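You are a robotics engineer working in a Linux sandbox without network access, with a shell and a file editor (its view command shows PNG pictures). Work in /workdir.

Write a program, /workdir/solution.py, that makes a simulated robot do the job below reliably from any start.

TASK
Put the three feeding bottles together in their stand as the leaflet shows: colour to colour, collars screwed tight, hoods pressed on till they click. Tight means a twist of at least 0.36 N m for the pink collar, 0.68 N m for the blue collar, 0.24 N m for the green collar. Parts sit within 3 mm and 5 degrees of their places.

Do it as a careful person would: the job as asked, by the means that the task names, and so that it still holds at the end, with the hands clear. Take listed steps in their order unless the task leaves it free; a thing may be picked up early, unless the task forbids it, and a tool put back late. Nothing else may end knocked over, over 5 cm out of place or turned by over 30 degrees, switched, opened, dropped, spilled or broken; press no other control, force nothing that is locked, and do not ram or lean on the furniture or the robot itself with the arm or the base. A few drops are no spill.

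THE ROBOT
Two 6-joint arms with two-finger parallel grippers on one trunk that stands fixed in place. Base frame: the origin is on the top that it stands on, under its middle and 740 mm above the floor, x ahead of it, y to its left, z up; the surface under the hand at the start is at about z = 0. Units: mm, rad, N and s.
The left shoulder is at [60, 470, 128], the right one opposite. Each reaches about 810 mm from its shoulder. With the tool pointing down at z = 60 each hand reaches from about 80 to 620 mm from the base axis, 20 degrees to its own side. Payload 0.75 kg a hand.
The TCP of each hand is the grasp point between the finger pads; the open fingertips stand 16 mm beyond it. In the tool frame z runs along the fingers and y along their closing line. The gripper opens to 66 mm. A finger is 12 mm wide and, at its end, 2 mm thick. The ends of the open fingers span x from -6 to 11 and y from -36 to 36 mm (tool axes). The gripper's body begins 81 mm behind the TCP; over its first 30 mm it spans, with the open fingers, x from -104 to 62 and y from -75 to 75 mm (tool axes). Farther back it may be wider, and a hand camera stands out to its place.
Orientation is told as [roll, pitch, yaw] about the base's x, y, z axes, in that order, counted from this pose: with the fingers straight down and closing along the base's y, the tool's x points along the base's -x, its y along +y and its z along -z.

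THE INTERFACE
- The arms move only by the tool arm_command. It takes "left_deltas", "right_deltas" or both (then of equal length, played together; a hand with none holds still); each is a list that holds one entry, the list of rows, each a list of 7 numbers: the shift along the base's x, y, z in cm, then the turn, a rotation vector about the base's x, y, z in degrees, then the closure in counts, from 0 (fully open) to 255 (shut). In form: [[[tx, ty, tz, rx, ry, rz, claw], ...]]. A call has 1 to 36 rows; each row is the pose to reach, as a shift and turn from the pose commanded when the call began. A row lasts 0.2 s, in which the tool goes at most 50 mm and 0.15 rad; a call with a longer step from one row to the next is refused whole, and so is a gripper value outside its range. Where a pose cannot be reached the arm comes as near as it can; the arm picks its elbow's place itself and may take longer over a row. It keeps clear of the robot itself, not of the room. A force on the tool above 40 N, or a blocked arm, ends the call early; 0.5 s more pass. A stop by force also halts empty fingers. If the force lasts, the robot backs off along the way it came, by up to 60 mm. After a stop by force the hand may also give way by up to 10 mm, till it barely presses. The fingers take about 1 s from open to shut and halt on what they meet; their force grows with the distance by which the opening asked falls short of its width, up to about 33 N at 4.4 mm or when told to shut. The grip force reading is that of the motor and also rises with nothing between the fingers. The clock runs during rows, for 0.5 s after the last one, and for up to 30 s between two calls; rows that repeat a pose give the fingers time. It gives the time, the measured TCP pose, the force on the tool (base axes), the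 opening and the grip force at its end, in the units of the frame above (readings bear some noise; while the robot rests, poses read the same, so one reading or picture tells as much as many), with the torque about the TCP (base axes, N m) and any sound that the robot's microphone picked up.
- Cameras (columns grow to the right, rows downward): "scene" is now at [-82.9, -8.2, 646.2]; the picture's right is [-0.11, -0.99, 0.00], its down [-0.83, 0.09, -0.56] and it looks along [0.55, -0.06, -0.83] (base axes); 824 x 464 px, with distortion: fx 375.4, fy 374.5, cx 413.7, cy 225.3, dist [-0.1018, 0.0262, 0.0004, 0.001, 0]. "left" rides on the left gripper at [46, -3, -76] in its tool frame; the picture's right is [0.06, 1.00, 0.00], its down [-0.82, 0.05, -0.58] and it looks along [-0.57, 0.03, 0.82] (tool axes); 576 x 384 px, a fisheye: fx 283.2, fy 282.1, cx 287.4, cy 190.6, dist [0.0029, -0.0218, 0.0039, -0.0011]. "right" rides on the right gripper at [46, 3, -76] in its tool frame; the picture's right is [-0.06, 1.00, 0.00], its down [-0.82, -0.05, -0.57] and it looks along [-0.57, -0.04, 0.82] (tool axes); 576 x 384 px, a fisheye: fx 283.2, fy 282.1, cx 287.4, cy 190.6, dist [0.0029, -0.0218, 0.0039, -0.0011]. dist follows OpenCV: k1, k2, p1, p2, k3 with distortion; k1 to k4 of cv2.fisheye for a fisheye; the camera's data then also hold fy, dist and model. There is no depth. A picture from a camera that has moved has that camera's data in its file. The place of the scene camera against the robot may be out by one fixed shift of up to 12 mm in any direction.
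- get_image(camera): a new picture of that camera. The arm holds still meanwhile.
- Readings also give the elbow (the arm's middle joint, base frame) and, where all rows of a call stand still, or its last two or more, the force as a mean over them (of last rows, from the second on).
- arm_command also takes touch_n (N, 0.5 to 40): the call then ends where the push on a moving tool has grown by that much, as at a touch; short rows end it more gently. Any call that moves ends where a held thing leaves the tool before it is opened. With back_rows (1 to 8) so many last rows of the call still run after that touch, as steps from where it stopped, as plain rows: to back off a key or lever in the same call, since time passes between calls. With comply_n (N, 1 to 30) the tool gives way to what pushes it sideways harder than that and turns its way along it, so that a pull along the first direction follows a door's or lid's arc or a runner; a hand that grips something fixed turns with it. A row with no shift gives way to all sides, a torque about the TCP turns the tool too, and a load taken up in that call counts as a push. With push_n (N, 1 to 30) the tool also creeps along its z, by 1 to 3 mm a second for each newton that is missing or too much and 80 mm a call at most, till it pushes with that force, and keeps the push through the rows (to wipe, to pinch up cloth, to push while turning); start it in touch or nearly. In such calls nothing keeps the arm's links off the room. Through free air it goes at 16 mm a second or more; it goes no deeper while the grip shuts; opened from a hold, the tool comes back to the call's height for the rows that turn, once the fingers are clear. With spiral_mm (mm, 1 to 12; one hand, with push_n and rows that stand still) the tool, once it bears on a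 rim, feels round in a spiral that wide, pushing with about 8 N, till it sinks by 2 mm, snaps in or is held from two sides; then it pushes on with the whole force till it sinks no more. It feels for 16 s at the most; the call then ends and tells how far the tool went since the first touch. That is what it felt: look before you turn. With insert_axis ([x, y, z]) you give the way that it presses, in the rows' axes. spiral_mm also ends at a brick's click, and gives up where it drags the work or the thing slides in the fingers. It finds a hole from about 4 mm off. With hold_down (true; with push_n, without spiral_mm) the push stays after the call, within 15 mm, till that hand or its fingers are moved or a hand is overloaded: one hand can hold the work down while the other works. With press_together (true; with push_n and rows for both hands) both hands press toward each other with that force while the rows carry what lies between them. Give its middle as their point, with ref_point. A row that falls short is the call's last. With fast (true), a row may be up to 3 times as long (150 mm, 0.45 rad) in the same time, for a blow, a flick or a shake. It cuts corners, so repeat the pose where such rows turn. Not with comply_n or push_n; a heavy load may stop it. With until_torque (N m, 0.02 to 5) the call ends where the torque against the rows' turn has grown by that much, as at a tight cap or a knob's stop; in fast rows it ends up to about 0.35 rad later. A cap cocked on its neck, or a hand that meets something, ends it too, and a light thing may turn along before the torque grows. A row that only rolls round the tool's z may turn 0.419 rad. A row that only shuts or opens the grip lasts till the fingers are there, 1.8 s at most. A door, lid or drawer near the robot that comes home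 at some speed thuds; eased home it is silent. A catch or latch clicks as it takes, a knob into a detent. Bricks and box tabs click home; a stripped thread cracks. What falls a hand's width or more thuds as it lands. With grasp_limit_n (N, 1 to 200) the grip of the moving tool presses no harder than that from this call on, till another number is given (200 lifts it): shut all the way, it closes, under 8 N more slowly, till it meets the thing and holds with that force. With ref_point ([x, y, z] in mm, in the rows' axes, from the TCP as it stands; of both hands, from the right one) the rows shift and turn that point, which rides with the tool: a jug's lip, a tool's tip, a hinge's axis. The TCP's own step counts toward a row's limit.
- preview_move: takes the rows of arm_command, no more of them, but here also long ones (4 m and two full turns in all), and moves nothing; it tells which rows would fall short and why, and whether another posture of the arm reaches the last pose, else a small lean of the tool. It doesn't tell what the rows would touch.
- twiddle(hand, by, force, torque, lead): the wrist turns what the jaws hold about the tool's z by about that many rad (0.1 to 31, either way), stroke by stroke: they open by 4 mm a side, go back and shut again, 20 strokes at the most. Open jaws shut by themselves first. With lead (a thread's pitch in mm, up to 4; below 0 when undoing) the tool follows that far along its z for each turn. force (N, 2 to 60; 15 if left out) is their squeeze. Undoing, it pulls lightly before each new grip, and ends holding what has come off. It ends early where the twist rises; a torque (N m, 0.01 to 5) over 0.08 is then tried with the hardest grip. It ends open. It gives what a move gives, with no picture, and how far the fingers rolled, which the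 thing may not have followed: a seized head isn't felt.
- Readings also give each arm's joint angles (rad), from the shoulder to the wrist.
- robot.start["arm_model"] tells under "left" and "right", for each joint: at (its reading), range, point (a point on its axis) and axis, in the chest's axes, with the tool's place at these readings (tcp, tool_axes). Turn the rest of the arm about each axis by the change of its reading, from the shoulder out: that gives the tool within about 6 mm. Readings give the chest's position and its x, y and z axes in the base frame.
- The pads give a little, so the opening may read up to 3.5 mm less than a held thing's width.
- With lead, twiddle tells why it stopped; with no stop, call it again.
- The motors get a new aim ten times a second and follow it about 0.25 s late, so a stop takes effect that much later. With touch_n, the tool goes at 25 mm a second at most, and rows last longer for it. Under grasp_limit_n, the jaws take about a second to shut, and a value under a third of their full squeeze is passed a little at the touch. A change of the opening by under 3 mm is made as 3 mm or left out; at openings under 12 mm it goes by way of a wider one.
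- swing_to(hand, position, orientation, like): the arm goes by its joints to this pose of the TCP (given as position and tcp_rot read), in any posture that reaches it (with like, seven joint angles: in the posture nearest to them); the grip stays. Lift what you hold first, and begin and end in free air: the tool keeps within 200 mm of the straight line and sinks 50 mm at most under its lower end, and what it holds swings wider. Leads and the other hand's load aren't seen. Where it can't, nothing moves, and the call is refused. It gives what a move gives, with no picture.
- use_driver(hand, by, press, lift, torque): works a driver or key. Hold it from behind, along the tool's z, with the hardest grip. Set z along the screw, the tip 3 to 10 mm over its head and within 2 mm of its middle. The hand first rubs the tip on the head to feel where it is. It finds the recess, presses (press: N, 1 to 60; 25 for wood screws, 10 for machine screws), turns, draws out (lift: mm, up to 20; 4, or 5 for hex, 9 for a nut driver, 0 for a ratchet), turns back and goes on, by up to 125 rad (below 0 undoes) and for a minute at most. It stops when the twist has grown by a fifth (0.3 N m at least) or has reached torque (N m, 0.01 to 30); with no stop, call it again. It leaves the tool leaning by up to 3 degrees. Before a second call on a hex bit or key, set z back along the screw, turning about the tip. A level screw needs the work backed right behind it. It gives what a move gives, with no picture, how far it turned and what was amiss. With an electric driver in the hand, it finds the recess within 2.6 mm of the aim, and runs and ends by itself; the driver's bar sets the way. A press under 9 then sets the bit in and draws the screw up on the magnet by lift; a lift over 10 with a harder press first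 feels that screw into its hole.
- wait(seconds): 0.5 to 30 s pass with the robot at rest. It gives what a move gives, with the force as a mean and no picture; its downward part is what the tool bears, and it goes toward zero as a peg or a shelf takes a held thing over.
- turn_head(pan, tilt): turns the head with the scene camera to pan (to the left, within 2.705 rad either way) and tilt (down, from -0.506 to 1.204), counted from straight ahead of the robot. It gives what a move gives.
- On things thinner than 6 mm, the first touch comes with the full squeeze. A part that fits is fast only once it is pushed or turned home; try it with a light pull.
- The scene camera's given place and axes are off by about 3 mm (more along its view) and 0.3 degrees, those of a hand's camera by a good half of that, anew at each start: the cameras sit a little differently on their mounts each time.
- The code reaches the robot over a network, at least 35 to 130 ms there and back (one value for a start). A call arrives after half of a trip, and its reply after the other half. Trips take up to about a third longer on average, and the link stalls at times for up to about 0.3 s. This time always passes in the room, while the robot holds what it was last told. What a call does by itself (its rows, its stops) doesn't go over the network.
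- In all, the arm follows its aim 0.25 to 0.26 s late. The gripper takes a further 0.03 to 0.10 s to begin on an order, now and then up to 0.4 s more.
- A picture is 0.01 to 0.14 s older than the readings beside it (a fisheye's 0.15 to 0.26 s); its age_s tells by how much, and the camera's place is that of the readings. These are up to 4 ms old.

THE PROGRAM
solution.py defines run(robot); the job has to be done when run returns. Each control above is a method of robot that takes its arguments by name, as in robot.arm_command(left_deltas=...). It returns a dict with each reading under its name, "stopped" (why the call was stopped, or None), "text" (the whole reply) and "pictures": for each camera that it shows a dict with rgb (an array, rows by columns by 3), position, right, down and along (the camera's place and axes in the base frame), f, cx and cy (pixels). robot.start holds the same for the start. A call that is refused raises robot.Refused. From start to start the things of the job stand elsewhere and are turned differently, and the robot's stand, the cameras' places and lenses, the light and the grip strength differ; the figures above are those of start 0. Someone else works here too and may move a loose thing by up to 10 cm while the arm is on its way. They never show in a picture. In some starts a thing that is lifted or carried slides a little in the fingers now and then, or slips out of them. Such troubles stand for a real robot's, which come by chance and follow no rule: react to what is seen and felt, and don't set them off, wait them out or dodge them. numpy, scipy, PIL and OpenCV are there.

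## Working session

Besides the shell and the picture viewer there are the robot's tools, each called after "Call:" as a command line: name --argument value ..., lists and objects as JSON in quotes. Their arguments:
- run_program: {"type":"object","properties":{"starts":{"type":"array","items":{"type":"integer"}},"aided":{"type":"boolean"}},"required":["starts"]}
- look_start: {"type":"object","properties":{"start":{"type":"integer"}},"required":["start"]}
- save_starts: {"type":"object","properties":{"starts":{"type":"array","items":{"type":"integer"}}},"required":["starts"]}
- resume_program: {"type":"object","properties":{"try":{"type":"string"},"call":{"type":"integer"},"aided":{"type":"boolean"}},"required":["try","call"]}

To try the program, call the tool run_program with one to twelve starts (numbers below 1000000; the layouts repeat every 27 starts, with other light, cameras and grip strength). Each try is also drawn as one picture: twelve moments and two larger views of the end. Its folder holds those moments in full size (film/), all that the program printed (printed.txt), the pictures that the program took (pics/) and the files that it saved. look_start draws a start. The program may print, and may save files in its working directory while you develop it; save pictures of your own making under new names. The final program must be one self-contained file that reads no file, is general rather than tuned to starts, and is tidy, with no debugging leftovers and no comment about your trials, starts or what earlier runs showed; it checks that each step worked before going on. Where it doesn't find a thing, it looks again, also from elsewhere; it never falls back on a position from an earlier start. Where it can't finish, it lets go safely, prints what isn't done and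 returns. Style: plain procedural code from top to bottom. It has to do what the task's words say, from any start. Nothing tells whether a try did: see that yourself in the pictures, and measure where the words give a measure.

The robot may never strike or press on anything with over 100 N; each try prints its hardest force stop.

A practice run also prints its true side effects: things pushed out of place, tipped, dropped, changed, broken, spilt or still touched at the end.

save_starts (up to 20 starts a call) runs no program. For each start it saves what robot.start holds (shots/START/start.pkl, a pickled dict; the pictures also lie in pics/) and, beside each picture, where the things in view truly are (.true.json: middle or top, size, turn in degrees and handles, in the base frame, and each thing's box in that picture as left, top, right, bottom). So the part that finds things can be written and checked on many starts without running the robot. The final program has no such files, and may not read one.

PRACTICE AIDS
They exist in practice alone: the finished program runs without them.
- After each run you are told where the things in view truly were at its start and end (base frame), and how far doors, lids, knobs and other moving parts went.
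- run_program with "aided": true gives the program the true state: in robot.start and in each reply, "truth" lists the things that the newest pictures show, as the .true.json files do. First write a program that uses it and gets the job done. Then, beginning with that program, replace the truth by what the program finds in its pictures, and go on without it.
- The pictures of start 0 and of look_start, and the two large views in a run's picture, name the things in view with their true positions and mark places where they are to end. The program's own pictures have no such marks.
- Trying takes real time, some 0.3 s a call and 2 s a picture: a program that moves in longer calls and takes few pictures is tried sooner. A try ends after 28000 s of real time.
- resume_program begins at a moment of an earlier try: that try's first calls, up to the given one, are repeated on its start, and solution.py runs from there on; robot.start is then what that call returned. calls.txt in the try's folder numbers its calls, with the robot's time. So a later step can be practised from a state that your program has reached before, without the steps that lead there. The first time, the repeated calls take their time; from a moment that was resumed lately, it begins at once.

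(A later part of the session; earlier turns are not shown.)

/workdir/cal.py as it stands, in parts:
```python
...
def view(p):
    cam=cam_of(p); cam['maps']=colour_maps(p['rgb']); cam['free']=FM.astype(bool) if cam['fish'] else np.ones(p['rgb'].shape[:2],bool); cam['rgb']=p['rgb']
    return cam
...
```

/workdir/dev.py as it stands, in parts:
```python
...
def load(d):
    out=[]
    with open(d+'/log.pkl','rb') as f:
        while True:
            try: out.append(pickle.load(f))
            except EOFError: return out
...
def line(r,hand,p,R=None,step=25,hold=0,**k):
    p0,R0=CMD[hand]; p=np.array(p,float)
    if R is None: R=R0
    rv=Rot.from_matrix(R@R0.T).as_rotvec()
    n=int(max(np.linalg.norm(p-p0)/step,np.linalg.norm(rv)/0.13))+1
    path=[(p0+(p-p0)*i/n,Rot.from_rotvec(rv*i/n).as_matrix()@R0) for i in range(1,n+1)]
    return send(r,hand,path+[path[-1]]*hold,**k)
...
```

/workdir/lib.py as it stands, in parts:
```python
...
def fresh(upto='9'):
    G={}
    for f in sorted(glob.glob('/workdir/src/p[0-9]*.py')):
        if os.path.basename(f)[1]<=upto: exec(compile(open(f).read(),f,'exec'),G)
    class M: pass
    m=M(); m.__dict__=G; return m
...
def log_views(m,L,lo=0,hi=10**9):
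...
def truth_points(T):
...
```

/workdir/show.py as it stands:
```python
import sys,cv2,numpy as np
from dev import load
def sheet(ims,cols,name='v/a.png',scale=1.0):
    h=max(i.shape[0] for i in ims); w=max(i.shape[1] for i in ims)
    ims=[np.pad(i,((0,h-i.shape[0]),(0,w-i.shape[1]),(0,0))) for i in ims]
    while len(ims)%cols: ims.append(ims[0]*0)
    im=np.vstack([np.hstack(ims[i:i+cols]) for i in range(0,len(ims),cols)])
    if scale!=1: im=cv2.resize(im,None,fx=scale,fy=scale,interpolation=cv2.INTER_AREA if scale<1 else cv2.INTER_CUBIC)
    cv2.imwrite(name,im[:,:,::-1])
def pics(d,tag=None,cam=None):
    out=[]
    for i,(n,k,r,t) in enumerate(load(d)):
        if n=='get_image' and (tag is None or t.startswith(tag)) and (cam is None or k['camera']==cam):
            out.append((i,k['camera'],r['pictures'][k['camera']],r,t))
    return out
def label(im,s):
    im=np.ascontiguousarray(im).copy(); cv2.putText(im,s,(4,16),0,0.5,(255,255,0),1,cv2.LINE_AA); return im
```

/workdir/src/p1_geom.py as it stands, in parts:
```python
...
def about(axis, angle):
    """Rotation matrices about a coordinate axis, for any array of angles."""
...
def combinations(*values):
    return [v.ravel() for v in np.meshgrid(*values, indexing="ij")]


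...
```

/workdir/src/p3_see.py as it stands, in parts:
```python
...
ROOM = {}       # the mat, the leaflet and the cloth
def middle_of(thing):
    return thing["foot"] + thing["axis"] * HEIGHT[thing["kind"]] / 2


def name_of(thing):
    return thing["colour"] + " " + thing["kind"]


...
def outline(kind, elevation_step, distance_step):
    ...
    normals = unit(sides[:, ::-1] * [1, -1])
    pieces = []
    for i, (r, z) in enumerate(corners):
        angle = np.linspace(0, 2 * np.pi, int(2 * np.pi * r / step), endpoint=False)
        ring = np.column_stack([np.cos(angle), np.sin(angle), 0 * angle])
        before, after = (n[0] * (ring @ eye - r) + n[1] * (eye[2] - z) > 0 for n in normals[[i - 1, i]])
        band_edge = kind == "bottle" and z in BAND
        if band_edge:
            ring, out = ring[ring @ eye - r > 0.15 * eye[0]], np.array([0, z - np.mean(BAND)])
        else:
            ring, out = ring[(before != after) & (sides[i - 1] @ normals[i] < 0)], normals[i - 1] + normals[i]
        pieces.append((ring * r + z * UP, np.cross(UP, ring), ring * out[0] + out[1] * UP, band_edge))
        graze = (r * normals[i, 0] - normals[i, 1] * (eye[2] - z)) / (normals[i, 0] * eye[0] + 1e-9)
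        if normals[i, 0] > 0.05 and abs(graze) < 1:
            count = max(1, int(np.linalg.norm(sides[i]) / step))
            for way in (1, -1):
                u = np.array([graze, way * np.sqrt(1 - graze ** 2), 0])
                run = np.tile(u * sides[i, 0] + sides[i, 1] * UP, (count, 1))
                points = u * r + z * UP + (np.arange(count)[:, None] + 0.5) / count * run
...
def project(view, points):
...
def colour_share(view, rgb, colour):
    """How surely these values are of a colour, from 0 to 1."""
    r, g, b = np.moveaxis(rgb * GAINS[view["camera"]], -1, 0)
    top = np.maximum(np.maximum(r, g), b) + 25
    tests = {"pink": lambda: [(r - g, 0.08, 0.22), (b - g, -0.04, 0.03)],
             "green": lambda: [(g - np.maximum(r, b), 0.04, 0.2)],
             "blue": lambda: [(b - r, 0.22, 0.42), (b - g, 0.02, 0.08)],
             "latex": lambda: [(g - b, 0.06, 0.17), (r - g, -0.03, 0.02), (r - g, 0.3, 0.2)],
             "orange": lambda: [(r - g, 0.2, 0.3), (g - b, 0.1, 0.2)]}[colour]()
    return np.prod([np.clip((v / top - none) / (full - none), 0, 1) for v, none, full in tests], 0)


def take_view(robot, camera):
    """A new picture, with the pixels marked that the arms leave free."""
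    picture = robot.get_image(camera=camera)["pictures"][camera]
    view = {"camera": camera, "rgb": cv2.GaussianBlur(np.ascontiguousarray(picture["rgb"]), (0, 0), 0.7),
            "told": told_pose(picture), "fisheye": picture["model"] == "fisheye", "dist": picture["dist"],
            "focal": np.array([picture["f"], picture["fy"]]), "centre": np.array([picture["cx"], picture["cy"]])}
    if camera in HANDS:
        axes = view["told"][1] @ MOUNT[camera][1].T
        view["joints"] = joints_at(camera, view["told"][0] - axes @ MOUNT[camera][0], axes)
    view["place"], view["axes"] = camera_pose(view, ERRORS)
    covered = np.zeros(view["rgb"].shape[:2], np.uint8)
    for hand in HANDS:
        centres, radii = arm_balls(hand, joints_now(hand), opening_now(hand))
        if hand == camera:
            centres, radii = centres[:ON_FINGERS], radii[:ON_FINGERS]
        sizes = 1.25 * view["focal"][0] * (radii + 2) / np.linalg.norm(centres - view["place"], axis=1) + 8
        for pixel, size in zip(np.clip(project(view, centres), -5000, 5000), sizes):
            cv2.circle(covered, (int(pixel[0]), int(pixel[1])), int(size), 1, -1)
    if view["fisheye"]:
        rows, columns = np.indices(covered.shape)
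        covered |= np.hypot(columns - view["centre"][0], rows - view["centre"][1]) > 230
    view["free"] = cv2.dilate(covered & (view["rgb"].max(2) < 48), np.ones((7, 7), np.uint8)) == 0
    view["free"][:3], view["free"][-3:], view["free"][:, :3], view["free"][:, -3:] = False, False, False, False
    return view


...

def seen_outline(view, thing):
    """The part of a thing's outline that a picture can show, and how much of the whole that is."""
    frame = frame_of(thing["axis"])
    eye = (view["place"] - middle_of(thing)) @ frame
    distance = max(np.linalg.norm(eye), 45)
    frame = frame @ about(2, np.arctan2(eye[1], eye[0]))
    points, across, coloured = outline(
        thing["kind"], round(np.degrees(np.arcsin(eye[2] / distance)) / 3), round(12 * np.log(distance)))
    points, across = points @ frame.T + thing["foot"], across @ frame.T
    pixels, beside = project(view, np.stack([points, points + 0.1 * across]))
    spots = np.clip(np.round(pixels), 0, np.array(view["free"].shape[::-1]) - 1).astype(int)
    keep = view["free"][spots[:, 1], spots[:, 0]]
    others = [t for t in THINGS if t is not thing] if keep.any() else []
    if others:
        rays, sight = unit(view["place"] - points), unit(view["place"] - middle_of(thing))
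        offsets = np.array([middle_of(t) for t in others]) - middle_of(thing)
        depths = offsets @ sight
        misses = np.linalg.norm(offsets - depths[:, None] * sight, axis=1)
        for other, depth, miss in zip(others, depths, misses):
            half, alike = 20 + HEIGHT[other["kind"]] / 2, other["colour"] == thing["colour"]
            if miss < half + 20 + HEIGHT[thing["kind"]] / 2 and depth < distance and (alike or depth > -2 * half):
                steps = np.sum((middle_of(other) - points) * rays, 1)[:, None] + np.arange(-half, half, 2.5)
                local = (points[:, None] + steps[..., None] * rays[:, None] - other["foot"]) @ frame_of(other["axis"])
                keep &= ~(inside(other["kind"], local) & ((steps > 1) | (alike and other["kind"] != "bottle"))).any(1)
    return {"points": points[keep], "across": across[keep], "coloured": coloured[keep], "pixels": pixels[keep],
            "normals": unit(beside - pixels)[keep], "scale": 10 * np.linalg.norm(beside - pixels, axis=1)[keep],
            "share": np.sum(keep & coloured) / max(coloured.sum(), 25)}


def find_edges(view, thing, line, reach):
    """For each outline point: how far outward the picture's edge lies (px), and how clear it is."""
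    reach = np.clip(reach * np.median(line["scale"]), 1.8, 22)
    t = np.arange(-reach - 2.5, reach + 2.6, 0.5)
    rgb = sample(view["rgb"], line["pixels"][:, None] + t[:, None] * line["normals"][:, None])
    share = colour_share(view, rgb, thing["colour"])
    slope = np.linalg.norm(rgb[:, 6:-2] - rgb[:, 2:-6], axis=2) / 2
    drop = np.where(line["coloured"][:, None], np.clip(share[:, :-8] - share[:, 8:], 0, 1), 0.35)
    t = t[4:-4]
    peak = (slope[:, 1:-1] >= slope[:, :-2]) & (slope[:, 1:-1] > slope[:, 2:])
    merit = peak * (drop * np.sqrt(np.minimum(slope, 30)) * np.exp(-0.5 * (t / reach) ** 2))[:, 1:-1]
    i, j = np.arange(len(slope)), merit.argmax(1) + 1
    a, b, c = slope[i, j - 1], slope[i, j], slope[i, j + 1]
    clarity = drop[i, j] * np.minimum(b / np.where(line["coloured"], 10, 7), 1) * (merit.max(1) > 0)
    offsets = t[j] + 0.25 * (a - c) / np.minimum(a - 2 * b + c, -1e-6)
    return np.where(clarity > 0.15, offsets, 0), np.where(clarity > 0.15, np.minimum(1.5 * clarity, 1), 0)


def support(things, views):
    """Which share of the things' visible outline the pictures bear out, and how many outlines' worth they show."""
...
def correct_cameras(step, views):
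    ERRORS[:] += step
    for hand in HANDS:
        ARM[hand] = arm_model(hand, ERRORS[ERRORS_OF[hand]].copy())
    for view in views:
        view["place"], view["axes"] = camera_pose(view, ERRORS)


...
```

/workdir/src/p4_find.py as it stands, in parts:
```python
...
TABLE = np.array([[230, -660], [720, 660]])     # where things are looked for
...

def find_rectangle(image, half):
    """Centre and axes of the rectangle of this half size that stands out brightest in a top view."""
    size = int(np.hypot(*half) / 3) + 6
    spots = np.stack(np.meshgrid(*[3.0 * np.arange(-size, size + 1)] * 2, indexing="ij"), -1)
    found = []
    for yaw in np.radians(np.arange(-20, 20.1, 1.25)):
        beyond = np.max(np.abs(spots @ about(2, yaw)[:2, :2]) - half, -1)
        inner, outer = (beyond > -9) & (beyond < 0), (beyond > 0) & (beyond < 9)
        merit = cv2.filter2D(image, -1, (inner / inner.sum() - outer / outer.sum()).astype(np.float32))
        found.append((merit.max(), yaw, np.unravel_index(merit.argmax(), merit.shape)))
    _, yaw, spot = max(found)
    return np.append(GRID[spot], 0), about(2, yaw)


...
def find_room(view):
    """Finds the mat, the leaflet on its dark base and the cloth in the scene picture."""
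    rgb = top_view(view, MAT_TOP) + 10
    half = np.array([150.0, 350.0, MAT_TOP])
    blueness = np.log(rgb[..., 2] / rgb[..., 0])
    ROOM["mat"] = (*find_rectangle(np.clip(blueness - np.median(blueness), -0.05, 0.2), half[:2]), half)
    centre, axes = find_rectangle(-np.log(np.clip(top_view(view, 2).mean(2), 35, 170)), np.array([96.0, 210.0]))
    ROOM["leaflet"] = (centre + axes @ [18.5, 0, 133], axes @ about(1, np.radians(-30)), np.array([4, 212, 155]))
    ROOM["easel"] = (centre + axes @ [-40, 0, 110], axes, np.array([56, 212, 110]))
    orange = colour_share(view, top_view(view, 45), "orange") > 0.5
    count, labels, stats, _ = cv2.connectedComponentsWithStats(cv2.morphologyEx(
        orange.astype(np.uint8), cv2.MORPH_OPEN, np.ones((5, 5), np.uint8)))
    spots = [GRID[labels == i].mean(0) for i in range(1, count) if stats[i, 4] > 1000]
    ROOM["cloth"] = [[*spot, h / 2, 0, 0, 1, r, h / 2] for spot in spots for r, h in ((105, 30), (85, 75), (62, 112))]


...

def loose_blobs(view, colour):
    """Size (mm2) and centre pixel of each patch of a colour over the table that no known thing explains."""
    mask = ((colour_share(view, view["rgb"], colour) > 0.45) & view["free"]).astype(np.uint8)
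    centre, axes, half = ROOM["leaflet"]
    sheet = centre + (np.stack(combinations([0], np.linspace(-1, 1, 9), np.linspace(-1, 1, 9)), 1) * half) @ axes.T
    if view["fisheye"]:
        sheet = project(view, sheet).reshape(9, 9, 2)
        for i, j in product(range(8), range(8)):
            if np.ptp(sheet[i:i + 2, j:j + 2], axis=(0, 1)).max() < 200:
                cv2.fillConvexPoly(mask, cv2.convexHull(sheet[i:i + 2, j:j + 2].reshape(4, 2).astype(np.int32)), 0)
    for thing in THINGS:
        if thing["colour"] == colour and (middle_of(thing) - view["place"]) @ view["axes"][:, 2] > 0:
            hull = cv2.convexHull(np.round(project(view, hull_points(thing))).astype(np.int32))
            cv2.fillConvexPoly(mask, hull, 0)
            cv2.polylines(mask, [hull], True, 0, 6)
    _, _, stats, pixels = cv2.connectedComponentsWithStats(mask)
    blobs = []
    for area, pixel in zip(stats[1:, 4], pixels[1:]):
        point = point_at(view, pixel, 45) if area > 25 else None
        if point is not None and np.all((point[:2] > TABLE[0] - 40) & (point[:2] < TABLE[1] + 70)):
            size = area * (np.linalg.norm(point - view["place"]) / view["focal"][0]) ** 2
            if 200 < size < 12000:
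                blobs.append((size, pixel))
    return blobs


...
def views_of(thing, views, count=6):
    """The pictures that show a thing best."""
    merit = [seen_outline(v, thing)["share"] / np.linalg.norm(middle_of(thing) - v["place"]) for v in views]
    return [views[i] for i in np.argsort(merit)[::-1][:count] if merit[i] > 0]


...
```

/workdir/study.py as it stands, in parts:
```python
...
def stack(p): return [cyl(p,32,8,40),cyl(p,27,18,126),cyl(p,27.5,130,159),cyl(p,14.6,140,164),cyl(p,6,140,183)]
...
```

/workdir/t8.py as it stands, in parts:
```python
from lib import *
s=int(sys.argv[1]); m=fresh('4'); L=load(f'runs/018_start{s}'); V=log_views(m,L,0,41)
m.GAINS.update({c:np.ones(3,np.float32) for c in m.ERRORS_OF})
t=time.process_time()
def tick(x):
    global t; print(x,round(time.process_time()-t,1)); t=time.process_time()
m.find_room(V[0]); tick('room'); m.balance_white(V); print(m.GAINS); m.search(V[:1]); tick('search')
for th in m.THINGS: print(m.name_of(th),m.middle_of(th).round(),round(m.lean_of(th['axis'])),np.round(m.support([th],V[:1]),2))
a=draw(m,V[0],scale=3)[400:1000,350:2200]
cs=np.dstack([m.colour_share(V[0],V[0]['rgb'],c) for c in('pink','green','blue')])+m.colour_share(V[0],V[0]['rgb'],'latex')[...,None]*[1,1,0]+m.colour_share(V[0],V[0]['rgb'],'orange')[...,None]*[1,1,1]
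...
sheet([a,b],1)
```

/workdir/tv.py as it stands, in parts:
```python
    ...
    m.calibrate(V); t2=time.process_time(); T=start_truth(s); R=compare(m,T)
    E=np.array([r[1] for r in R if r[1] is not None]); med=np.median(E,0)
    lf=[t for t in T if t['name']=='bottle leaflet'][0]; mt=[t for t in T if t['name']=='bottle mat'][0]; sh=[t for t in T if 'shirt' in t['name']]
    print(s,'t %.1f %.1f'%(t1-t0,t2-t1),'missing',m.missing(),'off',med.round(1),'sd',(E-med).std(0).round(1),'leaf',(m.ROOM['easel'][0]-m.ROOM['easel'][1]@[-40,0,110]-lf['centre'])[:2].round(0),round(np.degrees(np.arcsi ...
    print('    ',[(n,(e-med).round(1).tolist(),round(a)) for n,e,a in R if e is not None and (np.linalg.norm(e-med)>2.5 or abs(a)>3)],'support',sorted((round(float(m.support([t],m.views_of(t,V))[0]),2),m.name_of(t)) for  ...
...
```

View /workdir/v/a.png

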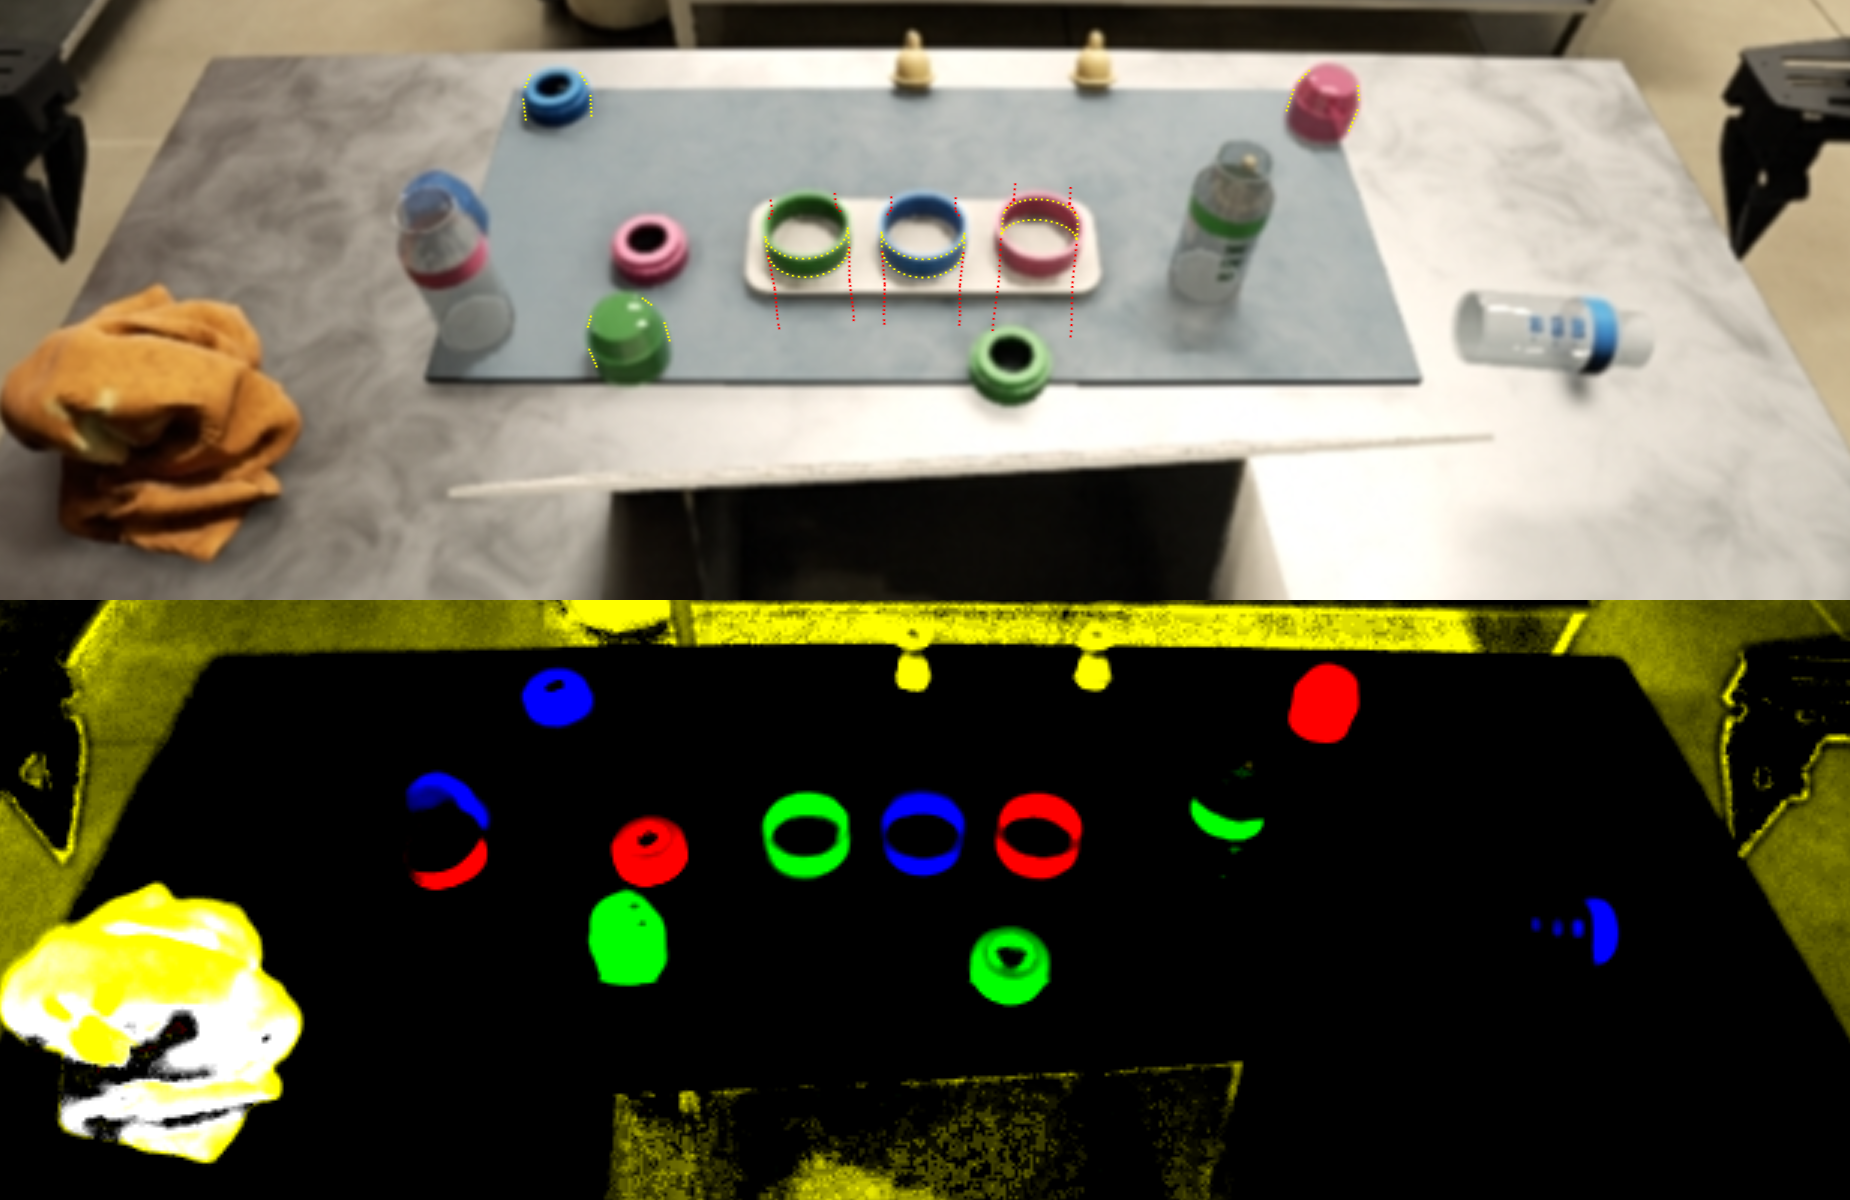

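```bash
cd /workdir; python3 - <<'EOF'
import re
p='src/p3_see.py'; s=open(p).read()
s=s.replace("(sides[i - 1] @ normals[i] < 0)","(sides[i - 1] @ normals[i] > 0)")
s=s.replace('''"orange": lambda: [(r - g, 0.2, 0.3), (g - b, 0.1, 0.2)]}[colour]()
    return np.prod([np.clip((v / top - none) / (full - none), 0, 1) for v, none, full in tests], 0)''','''"orange": lambda: [(r - g, 0.06, 0.12), (g - b, 0.12, 0.2)]}[colour]()
    lit = np.clip((top - 40) / 25, 0, 1)
    return lit * np.prod([np.clip((v / top - none) / (full - none), 0, 1) for v, none, full in tests], 0)''')
open(p,'w').write(s)
p='src/p4_find.py'; s=open(p).read()
s=s.replace('''    centre, axes, half = ROOM["leaflet"]
    sheet = centre + (np.stack(combinations([0], np.linspace(-1, 1, 9), np.linspace(-1, 1, 9)), 1) * half) @ axes.T
    if view["fisheye"]:
        sheet = project(view, sheet).reshape(9, 9, 2)
        for i, j in product(range(8), range(8)):
            if np.ptp(sheet[i:i + 2, j:j + 2], axis=(0, 1)).max() < 200:
                cv2.fillConvexPoly(mask, cv2.convexHull(sheet[i:i + 2, j:j + 2].reshape(4, 2).astype(np.int32)), 0)
''','''    blank_sheet(mask, view, *ROOM["leaflet"])
    if colour == "latex":
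        blank_sheet(mask, view, np.array([TABLE[1, 0] + 130, 0, 0]), about(1, np.pi / 2), np.array([0, 900, 150]))
''')
s=s.replace('''def loose_blobs(view, colour):''','''def blank_sheet(mask, view, centre, axes, half):
    """Clears the pixels that show a flat sheet, which spans the y and z of its axes."""
    steps = np.linspace(-1, 1, 9)
    pixels = project(view, centre + (np.column_stack(combinations([0], steps, steps)) * half) @ axes.T).reshape(9, 9, 2)
    for i, j in product(range(8), range(8)):
        cell = pixels[i:i + 2, j:j + 2].reshape(4, 2)
        if np.ptp(cell, axis=0).max() < 250:
            cv2.fillConvexPoly(mask, cv2.convexHull(cell.astype(np.int32)), 0)


def loose_blobs(view, colour):''')
open(p,'w').write(s)
EOF
python3 t8.py 0; python3 tv.py 0 12 13 14
```

```text
room 0.7
{'left': array([0.952, 1.   , 1.083], dtype=float32), 'right': array([0.961, 1.   , 1.106], dtype=float32), 'scene': array([0.931, 1.   , 1.118], dtype=float32)}
search 1.0
pink hood [ 605. -355.   28.] 3 [0.95 0.41]
pink collar [452. 180.  19.] 2 [0.73 0.46]
pink bottle [391. 298.  68.] 1 [0.76 0.51]
blue hood [481. 341.  30.] 8 [0.93 0.24]
blue collar [620. 283.  17.] 3 [0.7 0.4]
blue bottle [399. -19.  68.] 4 [0.68 0.51]
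green hood [368. 183.  28.] 1 [0.91 0.49]
green bottle [399.  57.  68.] 4 [0.75 0.51]
green collar [352. -79.  16.] 4 [0.86 0.49]
latex teat [ 653. -168.   29.] 19 [0.57 0.4 ]
0 t 0.3 14.3 missing [] off [-1.9  1.6 -0.2] sd [2.2 1.1 0.4] leaf [-15.  -3.] 1 mat [-4.  2.] cloth [array([ -6., -11.])]
     [('pink bottle', [-2.9, 0.4, -0.3], 0), ('blue bottle', [4.0, -2.0, 0.8], 1), ('latex teat', [2.3, 1.3, 0.1], 1), ('pink hood', [3.8, -0.3, -0.2], 0), ('blue collar', [-2.0, 2.4, -0.0], 0), ('blue hood', [-3.1, 0.5, -0.2], 0)] support [(0.6, 'green bottle'), (0.6, 'latex teat'), (0.62, 'pink ring')]
12 t 0.2 7.1 missing [] off [ 6.2  1.1 -0.4] sd [0.4 0.6 0.6] leaf [10.  1.] -1 mat [5. 2.] cloth [array([  5., -12.])]
     [] support [(0.61, 'green bottle'), (0.65, 'latex teat'), (0.72, 'green ring')]
13 t 0.2 8.9 missing [('teat', 'latex')] off [ 2.2  1.9 -0. ] sd [80.5 61.5  2.3] leaf [1. 4.] -1 mat [-1.  4.] cloth [array([-14., -14.])]
     [('pink bottle', [0.9, 2.4, 1.6], 0), ('latex teat', [-1.5, -0.3, 3.1], 24), ('latex teat', [-322.3, -246.0, 8.7], 1), ('blue collar', [1.9, 1.3, -0.1], -6), ('green collar', [1.6, -0.6, -0.0], -4)] support [(0.49, 'latex teat'), (0.66, 'blue bottle'), (0.66, 'pink ring')]
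14 t 0.2 9.6 missing [] off [ 1.4  0.9 -0.4] sd [1.  0.8 0.7] leaf [11.  5.] 0 mat [2. 2.] cloth [array([11., -5.])]
     [('latex teat', [3.4, 1.1, -1.4], 22), ('pink hood', [-0.3, -0.9, 0.8], 4)] support [(0.56, 'latex teat'), (0.64, 'latex teat'), (0.68, 'blue ring')]
```

```bash
cd /workdir; cat >> lib.py <<'EOF'
def restore(s,upto='9',hi=41):
    m=fresh(upto); E,T,R,G,M=pickle.load(open(f'/tmp/cal{s}.pkl','rb')); m.correct_cameras(E,[]); m.THINGS[:]=T; m.ROOM.update(R); m.GAINS.update(G); m.MOUNT.update(M); return m
def crop(m,v,th,size=200,reach=2):
    c=m.project(v,m.middle_of(th)); r=v['focal'][0]*(22+m.HEIGHT[th['kind']]*0.5)/np.linalg.norm(m.middle_of(th)-v['place'])*1.25; k=size/2/r
    A=np.array([[k,0,size/2-k*c[0]],[0,k,size/2-k*c[1]]]); im=cv2.warpAffine(v['rgb'],A,(size,size),flags=cv2.INTER_CUBIC)
    l=m.seen_outline(v,th)
    if len(l['pixels']):
        off,cl=m.find_edges(v,th,l,reach); ok=(cl>0)&(np.abs(off)<0.7+0.7*l['scale'])
        for x,o,q in zip(l['pixels'],ok,cl): cv2.circle(im,tuple(np.round((A@[*x,1])*16).astype(int)),14,(255,255,0) if o else (255,0,0) if q>0 else (0,255,255),-1,cv2.LINE_AA,4)
    return label(im,'%s%d %.2f'%(v['camera'][0],v['i'],m.support([th],[v])[0]))
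def aligned(R,T):
    P=np.array([c for (n,c,_),r in zip(truth_points(T),R) if r[1] is not None]); E=np.array([r[1] for r in R if r[1] is not None]); ok=np.linalg.norm(E-np.median(E,0),axis=1)<10
    w=np.sum(((P-P[ok].mean(0))[:,0]*(E-E[ok].mean(0))[:,1]-(P-P[ok].mean(0))[:,1]*(E-E[ok].mean(0))[:,0])[ok])/np.sum((P-P[ok].mean(0))[ok,:2]**2)
    f=lambda c:E[ok].mean(0)*[1,1,0]+np.cross([0,0,w],c-P[ok].mean(0))
    return f,np.degrees(w)
EOF
cat > t9.py <<'EOF'
from lib import *
ims=[]
for a in sys.argv[1:]:
    s,name=a.split(':')[:2]; s=int(s); m=restore(s); V=log_views(m,load(f'runs/018_start{s}'),0,41)
    th=min([t for t in m.THINGS if m.name_of(t)==name.replace('_',' ')],key=lambda t:m.support([t],m.views_of(t,V))[0])
    vs=m.views_of(th,V,7); row=[crop(m,v,th) for v in [V[0]]+vs]; ims+=row+[row[0]*0]*(8-len(row)); print(a,m.middle_of(th).round(),th['axis'].round(2))
sheet(ims,8)
EOF
python3 t9.py 0:pink_ring 0:green_bottle 0:latex_teat 14:latex_teat 13:latex_teat 13:blue_collar
```

```text
0:pink_ring [ 465. -104.   29.] [-0.   -0.01  1.  ]
0:green_bottle [ 442. -227.   71.] [-0.  0.  1.]
0:latex_teat [ 666. -166.   27.] [ 0.41 -0.    0.91]
14:latex_teat [ 683. -175.   21.] [0.34 0.15 0.93]
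13:latex_teat [ 603. -308.   34.] [0.25 0.32 0.92]
13:blue_collar [596. 286.  19.] [-0.03  0.19  0.98]
```

View /workdir/v/a.png

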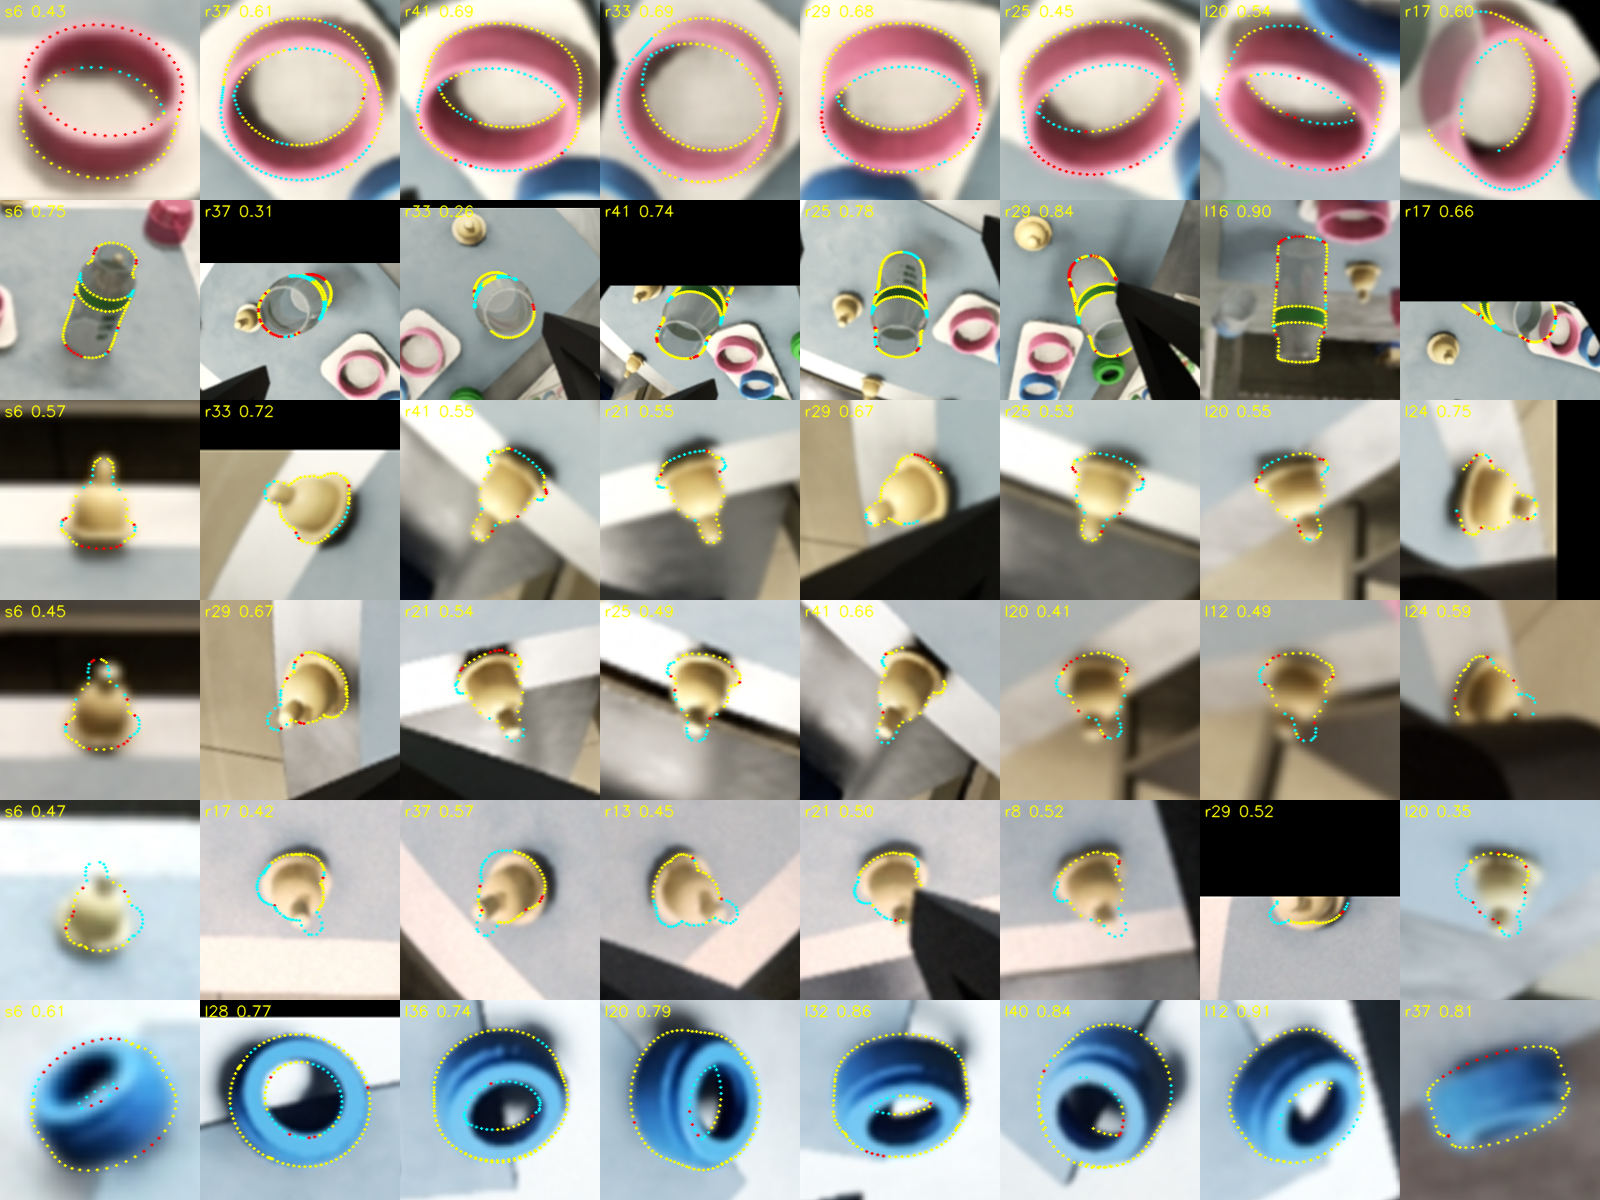

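```bash
cd /workdir; python3 - <<'EOF'
p='src/p3_see.py'; s=open(p).read()
s=s.replace('''    slope = np.linalg.norm(rgb[:, 6:-2] - rgb[:, 2:-6], axis=2) / 2
''','''    change = (rgb[:, 5:-3] - rgb[:, 3:-5]) @ CONTRAST
    change[~line["coloured"], :, 0] *= 4
    slope = np.linalg.norm(change, axis=2)
''')
s=s.replace('''clarity = drop[i, j] * np.minimum(b / np.where(line["coloured"], 10, 7), 1) * (merit.max(1) > 0)''','''clarity = drop[i, j] * np.minimum(b / 6, 1) * (merit.max(1) > 0)''')
s=s.replace('''def seen_outline(view, thing):''','''# Edges are sought mainly in the hue, which shading and shadows leave alone.
CONTRAST = np.array([[0.1, 1, 0.58], [0.1, -1, 0.58], [0.1, 0, -1.16]], np.float32)


def seen_outline(view, thing):''').replace('''pictures

# Edges are sought''','''pictures

# Edges are sought''')
s=s.replace('(g - b, 0.06, 0.17)','(g - b, -0.02, 0.14)').replace("(r - g, -0.03, 0.02), (r - g, 0.3, 0.2)","(r - g, -0.06, -0.01), (r - g, 0.3, 0.2)")
open(p,'w').write(s)
p='src/p4_find.py'; s=open(p).read()
s=s.replace('colour) > 0.45) & view["free"])','colour) > 0.65) & view["free"])')
open(p,'w').write(s)
p='tv.py'; s=open(p).read()
s=s.replace("    E=np.array([r[1] for r in R if r[1] is not None]); med=np.median(E,0)\n","    f,w=aligned(R,T); R=[(n,None if e is None else e-f(c),a) for (n,e,a),(_,c,_) in zip(R,truth_points(T))]; E=np.array([r[1] for r in R if r[1] is not None]); med=0*E[0]\n")
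s=s.replace("'off',med.round(1)","'off',f(np.array([450,0,0]))[:2].round(0),round(w,1)").replace("(E-med).std(0).round(1)","np.sqrt((E**2).mean(0)).round(1)").replace(">2.5 or",">1.5 or")
open(p,'w').write(s)
EOF
python3 tv.py 0 2 4 5 9 12 > /tmp/o1 & python3 tv.py 13 14 15 19 23 26 > /tmp/o2; wait; cat /tmp/o1 /tmp/o2
```

```text
0 t 0.3 8.9 missing [] off [-2.  1.] 0.5 sd [0.4 0.6 0.3] leaf [-15.  -3.] 1 mat [-4.  2.] cloth [array([-13., -16.])]
     [] support [(0.63, 'green bottle'), (0.75, 'pink collar'), (0.76, 'blue bottle')]
2 t 0.2 7.0 missing [] off [ 1. -1.] -0.2 sd [0.3 0.7 0.3] leaf [0. 0.] 0 mat [-1. -1.] cloth [array([14., -3.])]
     [('pink bottle', [-0.5, 1.6, -0.2], 0)] support [(0.71, 'green bottle'), (0.74, 'blue bottle'), (0.79, 'latex teat')]
4 t 0.2 8.4 missing [] off [-2. -3.] 0.0 sd [0.7 0.9 0.4] leaf [-11.  -6.] 0 mat [-7. -3.] cloth [array([-13., -18.])]
     [('pink bottle', [-0.1, 1.7, -0.7], 0), ('latex teat', [0.8, -0.3, -0.1], 3), ('blue collar', [1.1, 1.2, 0.6], -1)] support [(0.64, 'pink collar'), (0.73, 'blue bottle'), (0.75, 'pink bottle')]
5 t 0.2 6.2 missing [] off [-1. -2.] -0.1 sd [0.4 0.8 0.4] leaf [-6. -5.] 0 mat [-4. -3.] cloth [array([ -7., -16.])]
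     [('pink bottle', [-0.2, 1.5, -0.4], 0), ('pink hood', [0.5, -1.7, -0.4], 5)] support [(0.77, 'pink bottle'), (0.82, 'green bottle'), (0.83, 'blue bottle')]
9 t 0.2 13.5 missing [] off [ 2. -0.] -0.0 sd [0.5 0.5 0.3] leaf [-2. -3.] 0 mat [0. 0.] cloth [array([ -9., -20.])]
     [('green bottle', [1.2, -0.8, -0.7], 0), ('pink collar', [-1.1, 0.6, 0.0], 13)] support [(0.44, 'pink collar'), (0.51, 'pink bottle'), (0.7, 'blue collar')]
12 t 0.2 6.9 missing [] off [6. 1.] 0.1 sd [0.2 0.3 0.3] leaf [10.  1.] -1 mat [5. 2.] cloth [array([  5., -12.])]
     [] support [(0.62, 'green bottle'), (0.78, 'pink bottle'), (0.83, 'blue bottle')]
13 t 0.3 8.1 missing [] off [3. 3.] -0.2 sd [0.5 1.  0.4] leaf [1. 4.] -1 mat [-1.  4.] cloth [array([-15., -14.])]
     [('pink bottle', [-0.5, 1.7, 1.1], 0), ('latex teat', [0.5, 1.5, 0.1], 0)] support [(0.68, 'blue bottle'), (0.83, 'pink collar'), (0.85, 'green bottle')]
14 t 0.2 6.9 missing [] off [2. 1.] -0.0 sd [0.5 0.6 0.3] leaf [11.  2.] 0 mat [2. 2.] cloth [array([11., -6.])]
     [('pink hood', [-0.2, -0.8, -0.2], 4), ('blue collar', [0.8, 1.5, -0.7], 0)] support [(0.7, 'green bottle'), (0.81, 'pink bottle'), (0.82, 'blue collar')]
15 t 0.2 8.8 missing [] off [-7.  0.] 0.0 sd [0.5 0.7 0.4] leaf [-28.   0.] 0 mat [-9.  2.] cloth [array([ -4., -11.])]
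     [] support [(0.63, 'green bottle'), (0.77, 'pink collar'), (0.79, 'pink bottle')]
19 t 0.2 6.4 missing [] off [-1.  0.] 0.1 sd [0.3 0.4 0.2] leaf [-21. -14.] 0 mat [-7. -1.] cloth [array([-13., -20.])]
     [] support [(0.69, 'blue bottle'), (0.84, 'pink hood'), (0.88, 'green collar')]
23 t 0.2 6.5 missing [] off [-5.  5.] 0.3 sd [0.3 0.3 0.5] leaf [-5.  5.] 0 mat [-7.  7.] cloth [array([-6., -8.])]
     [] support [(0.7, 'blue bottle'), (0.76, 'green bottle'), (0.78, 'pink collar')]
26 t 0.2 7.2 missing [] off [-1.  2.] -0.1 sd [0.3 0.5 0.4] leaf [-9.  2.] 0 mat [-3.  2.] cloth [array([ 0., -9.])]
     [] support [(0.76, 'blue bottle'), (0.77, 'pink bottle'), (0.8, 'blue collar')]
```

```bash
cd /workdir; python3 - <<'EOF'
p='src/p3_see.py'; s=open(p).read()
s=s.replace('''    share = colour_share(view, rgb, thing["colour"])
''','''    share = np.maximum(colour_share(view, rgb, thing["colour"]), np.clip((rgb.min(2) - 215) / 50, 0, 0.45))
''')
s=s.replace("ring @ eye - r > 0.15 * eye[0]","ring @ eye - r > 0.2 * distance")
open(p,'w').write(s)
p='src/p4_find.py'; s=open(p).read()
s=s.replace('''def find_rectangle(image, half):
    """Centre and axes of the rectangle of this half size that stands out brightest in a top view."""''','''def find_rectangle(image, half, seen_to):
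    """Centre and axes of the rectangle that stands out brightest in a top view, up to some x of its own."""''')
s=s.replace('''        beyond = np.max(np.abs(spots @ about(2, yaw)[:2, :2]) - half, -1)
''','''        local = spots @ about(2, yaw)[:2, :2]
        beyond = np.where(local[..., 0] < seen_to, np.max(np.abs(local) - half, -1), 99)
''')
s=s.replace("-0.05, 0.2), half[:2])","-0.05, 0.2), half[:2], 200)").replace("np.array([96.0, 210.0]))","np.array([96.0, 210.0]), 30)")
open(p,'w').write(s)
EOF
python3 tv.py 0 2 4 5 9 12 > /tmp/o1 & python3 tv.py 13 14 15 19 23 26 > /tmp/o2; wait; cat /tmp/o1 /tmp/o2 | cut -c1-220
python3 - <<'EOF'
import sys; sys.path.insert(0,'/workdir')
from lib import *
for d in ['009_start12','014_start12']:
    L=load('runs/'+d); print(d,[(i,k['camera'][0],t) for i,(n,k,r,t) in enumerate(L) if n=='get_image'])
EOF
```

```text
0 t 0.3 12.3 missing [] off [-2.  1.] 0.5 sd [0.4 0.6 0.3] leaf [-6. -3.] 1 mat [-4.  2.] cloth [array([-13., -16.])]
     [] support [(0.59, 'green bottle'), (0.76, 'blue collar'), (0.76, 'pink collar')]
2 t 0.2 8.3 missing [] off [ 1. -1.] -0.2 sd [0.3 0.7 0.4] leaf [-3. 69.] 0 mat [-1. -1.] cloth [array([14., -3.])]
     [('pink bottle', [-0.5, 1.6, -0.2], 0)] support [(0.69, 'blue bottle'), (0.69, 'green bottle'), (0.76, 'blue collar')]
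4 t 0.2 7.4 missing [] off [-2. -3.] 0.0 sd [0.7 0.9 0.4] leaf [-5. -3.] 0 mat [-7. -3.] cloth [array([-13., -19.])]
     [('pink bottle', [-0.1, 1.7, -0.7], 0), ('latex teat', [0.5, -0.5, 0.4], 3), ('blue collar', [1.2, 1.2, 0.6], -1), ('blue hood', [0.1, 1.6, -0.2], 1)] support [(0.66, 'blue bottle'), (0.66, 'pink collar'), (0.77, 'p
5 t 0.2 9.3 missing [] off [-1. -2.] -0.1 sd [0.4 0.7 0.4] leaf [-6. -2.] 1 mat [-4. -3.] cloth [array([ -6., -16.])]
     [('pink bottle', [-0.3, 1.5, -0.3], 0), ('pink hood', [0.4, -1.7, -0.4], 5)] support [(0.7, 'pink bottle'), (0.79, 'green bottle'), (0.84, 'blue bottle')]
9 t 0.2 15.4 missing [] off [ 2. -0.] -0.1 sd [0.5 0.5 0.3] leaf [ 4. 45.] 0 mat [0. 0.] cloth [array([ -9., -20.])]
     [('green bottle', [1.1, -0.8, -0.7], 0), ('pink collar', [-0.6, 0.8, 0.1], 10)] support [(0.52, 'pink bottle'), (0.6, 'blue bottle'), (0.6, 'blue collar')]
12 t 0.2 7.1 missing [] off [6. 1.] 0.1 sd [0.2 0.3 0.3] leaf [  4. -11.] -1 mat [5. 2.] cloth [array([  5., -12.])]
     [] support [(0.62, 'green bottle'), (0.7, 'pink bottle'), (0.72, 'blue bottle')]
13 t 0.3 8.3 missing [] off [3. 3.] -0.2 sd [0.5 0.9 0.4] leaf [-2.  4.] -1 mat [-1.  4.] cloth [array([-15., -15.])]
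     [('pink bottle', [-0.6, 1.6, 1.0], 0)] support [(0.73, 'latex teat'), (0.76, 'blue bottle'), (0.79, 'pink collar')]
14 t 0.2 7.5 missing [] off [2. 1.] -0.0 sd [0.5 0.7 0.3] leaf [-7. 53.] 1 mat [2. 2.] cloth [array([10., -6.])]
     [('blue collar', [0.7, 1.6, -0.8], 0)] support [(0.77, 'green bottle'), (0.78, 'latex teat'), (0.78, 'pink bottle')]
15 t 0.2 10.4 missing [] off [-7.  0.] 0.0 sd [0.5 0.8 0.4] leaf [-10.   0.] 0 mat [-9.  2.] cloth [array([ -4., -11.])]
     [('blue bottle', [-0.2, -1.6, -0.6], 0), ('blue hood', [0.2, 1.5, -0.6], 0)] support [(0.58, 'green bottle'), (0.73, 'blue bottle'), (0.82, 'pink bottle')]
19 t 0.2 9.7 missing [] off [-1.  0.] 0.1 sd [0.3 0.4 0.2] leaf [ 0. 49.] 0 mat [-7. -1.] cloth [array([-13., -20.])]
     [] support [(0.68, 'blue bottle'), (0.85, 'pink collar'), (0.86, 'pink hood')]
23 t 0.2 7.4 missing [] off [-5.  5.] 0.3 sd [0.3 0.3 0.5] leaf [238. 185.] 3 mat [-7.  7.] cloth [array([-6., -8.])]
     [] support [(0.61, 'blue bottle'), (0.69, 'green bottle'), (0.79, 'pink bottle')]
26 t 0.2 7.2 missing [] off [-1.  2.] -0.1 sd [0.3 0.5 0.4] leaf [-3. 47.] 0 mat [-3.  2.] cloth [array([ 1., -9.])]
     [] support [(0.75, 'blue bottle'), (0.8, 'blue collar'), (0.8, 'pink bottle')]
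009_start12 [(12, 'r', 'pre'), (16, 'r', 'held'), (26, 'r', ''), (33, 'r', ''), (36, 'r', ''), (41, 'r', 'pre'), (45, 'r', 'held'), (54, 'r', ''), (59, 'r', ''), (62, 'r', ''), (67, 'l', 'pre'), (71, 'l', 'held'), (80, 'l', ''), (83, 'l', ''), (90, 'l', '')]
014_start12 [(9, 's', ''), (19, 'l', 'pre'), (23, 'l', 'held'), (25, 'l', ''), (33, 'l', ''), (41, 'l', ''), (43, 'l', ''), (45, 'l', ''), (47, 'l', ''), (49, 'l', ''), (51, 'l', ''), (53, 'l', ''), (55, 'l', ''), (57, 'l', ''), (59, 'l', ''), (61, 'l', ''), (63, 'l', '')]
```

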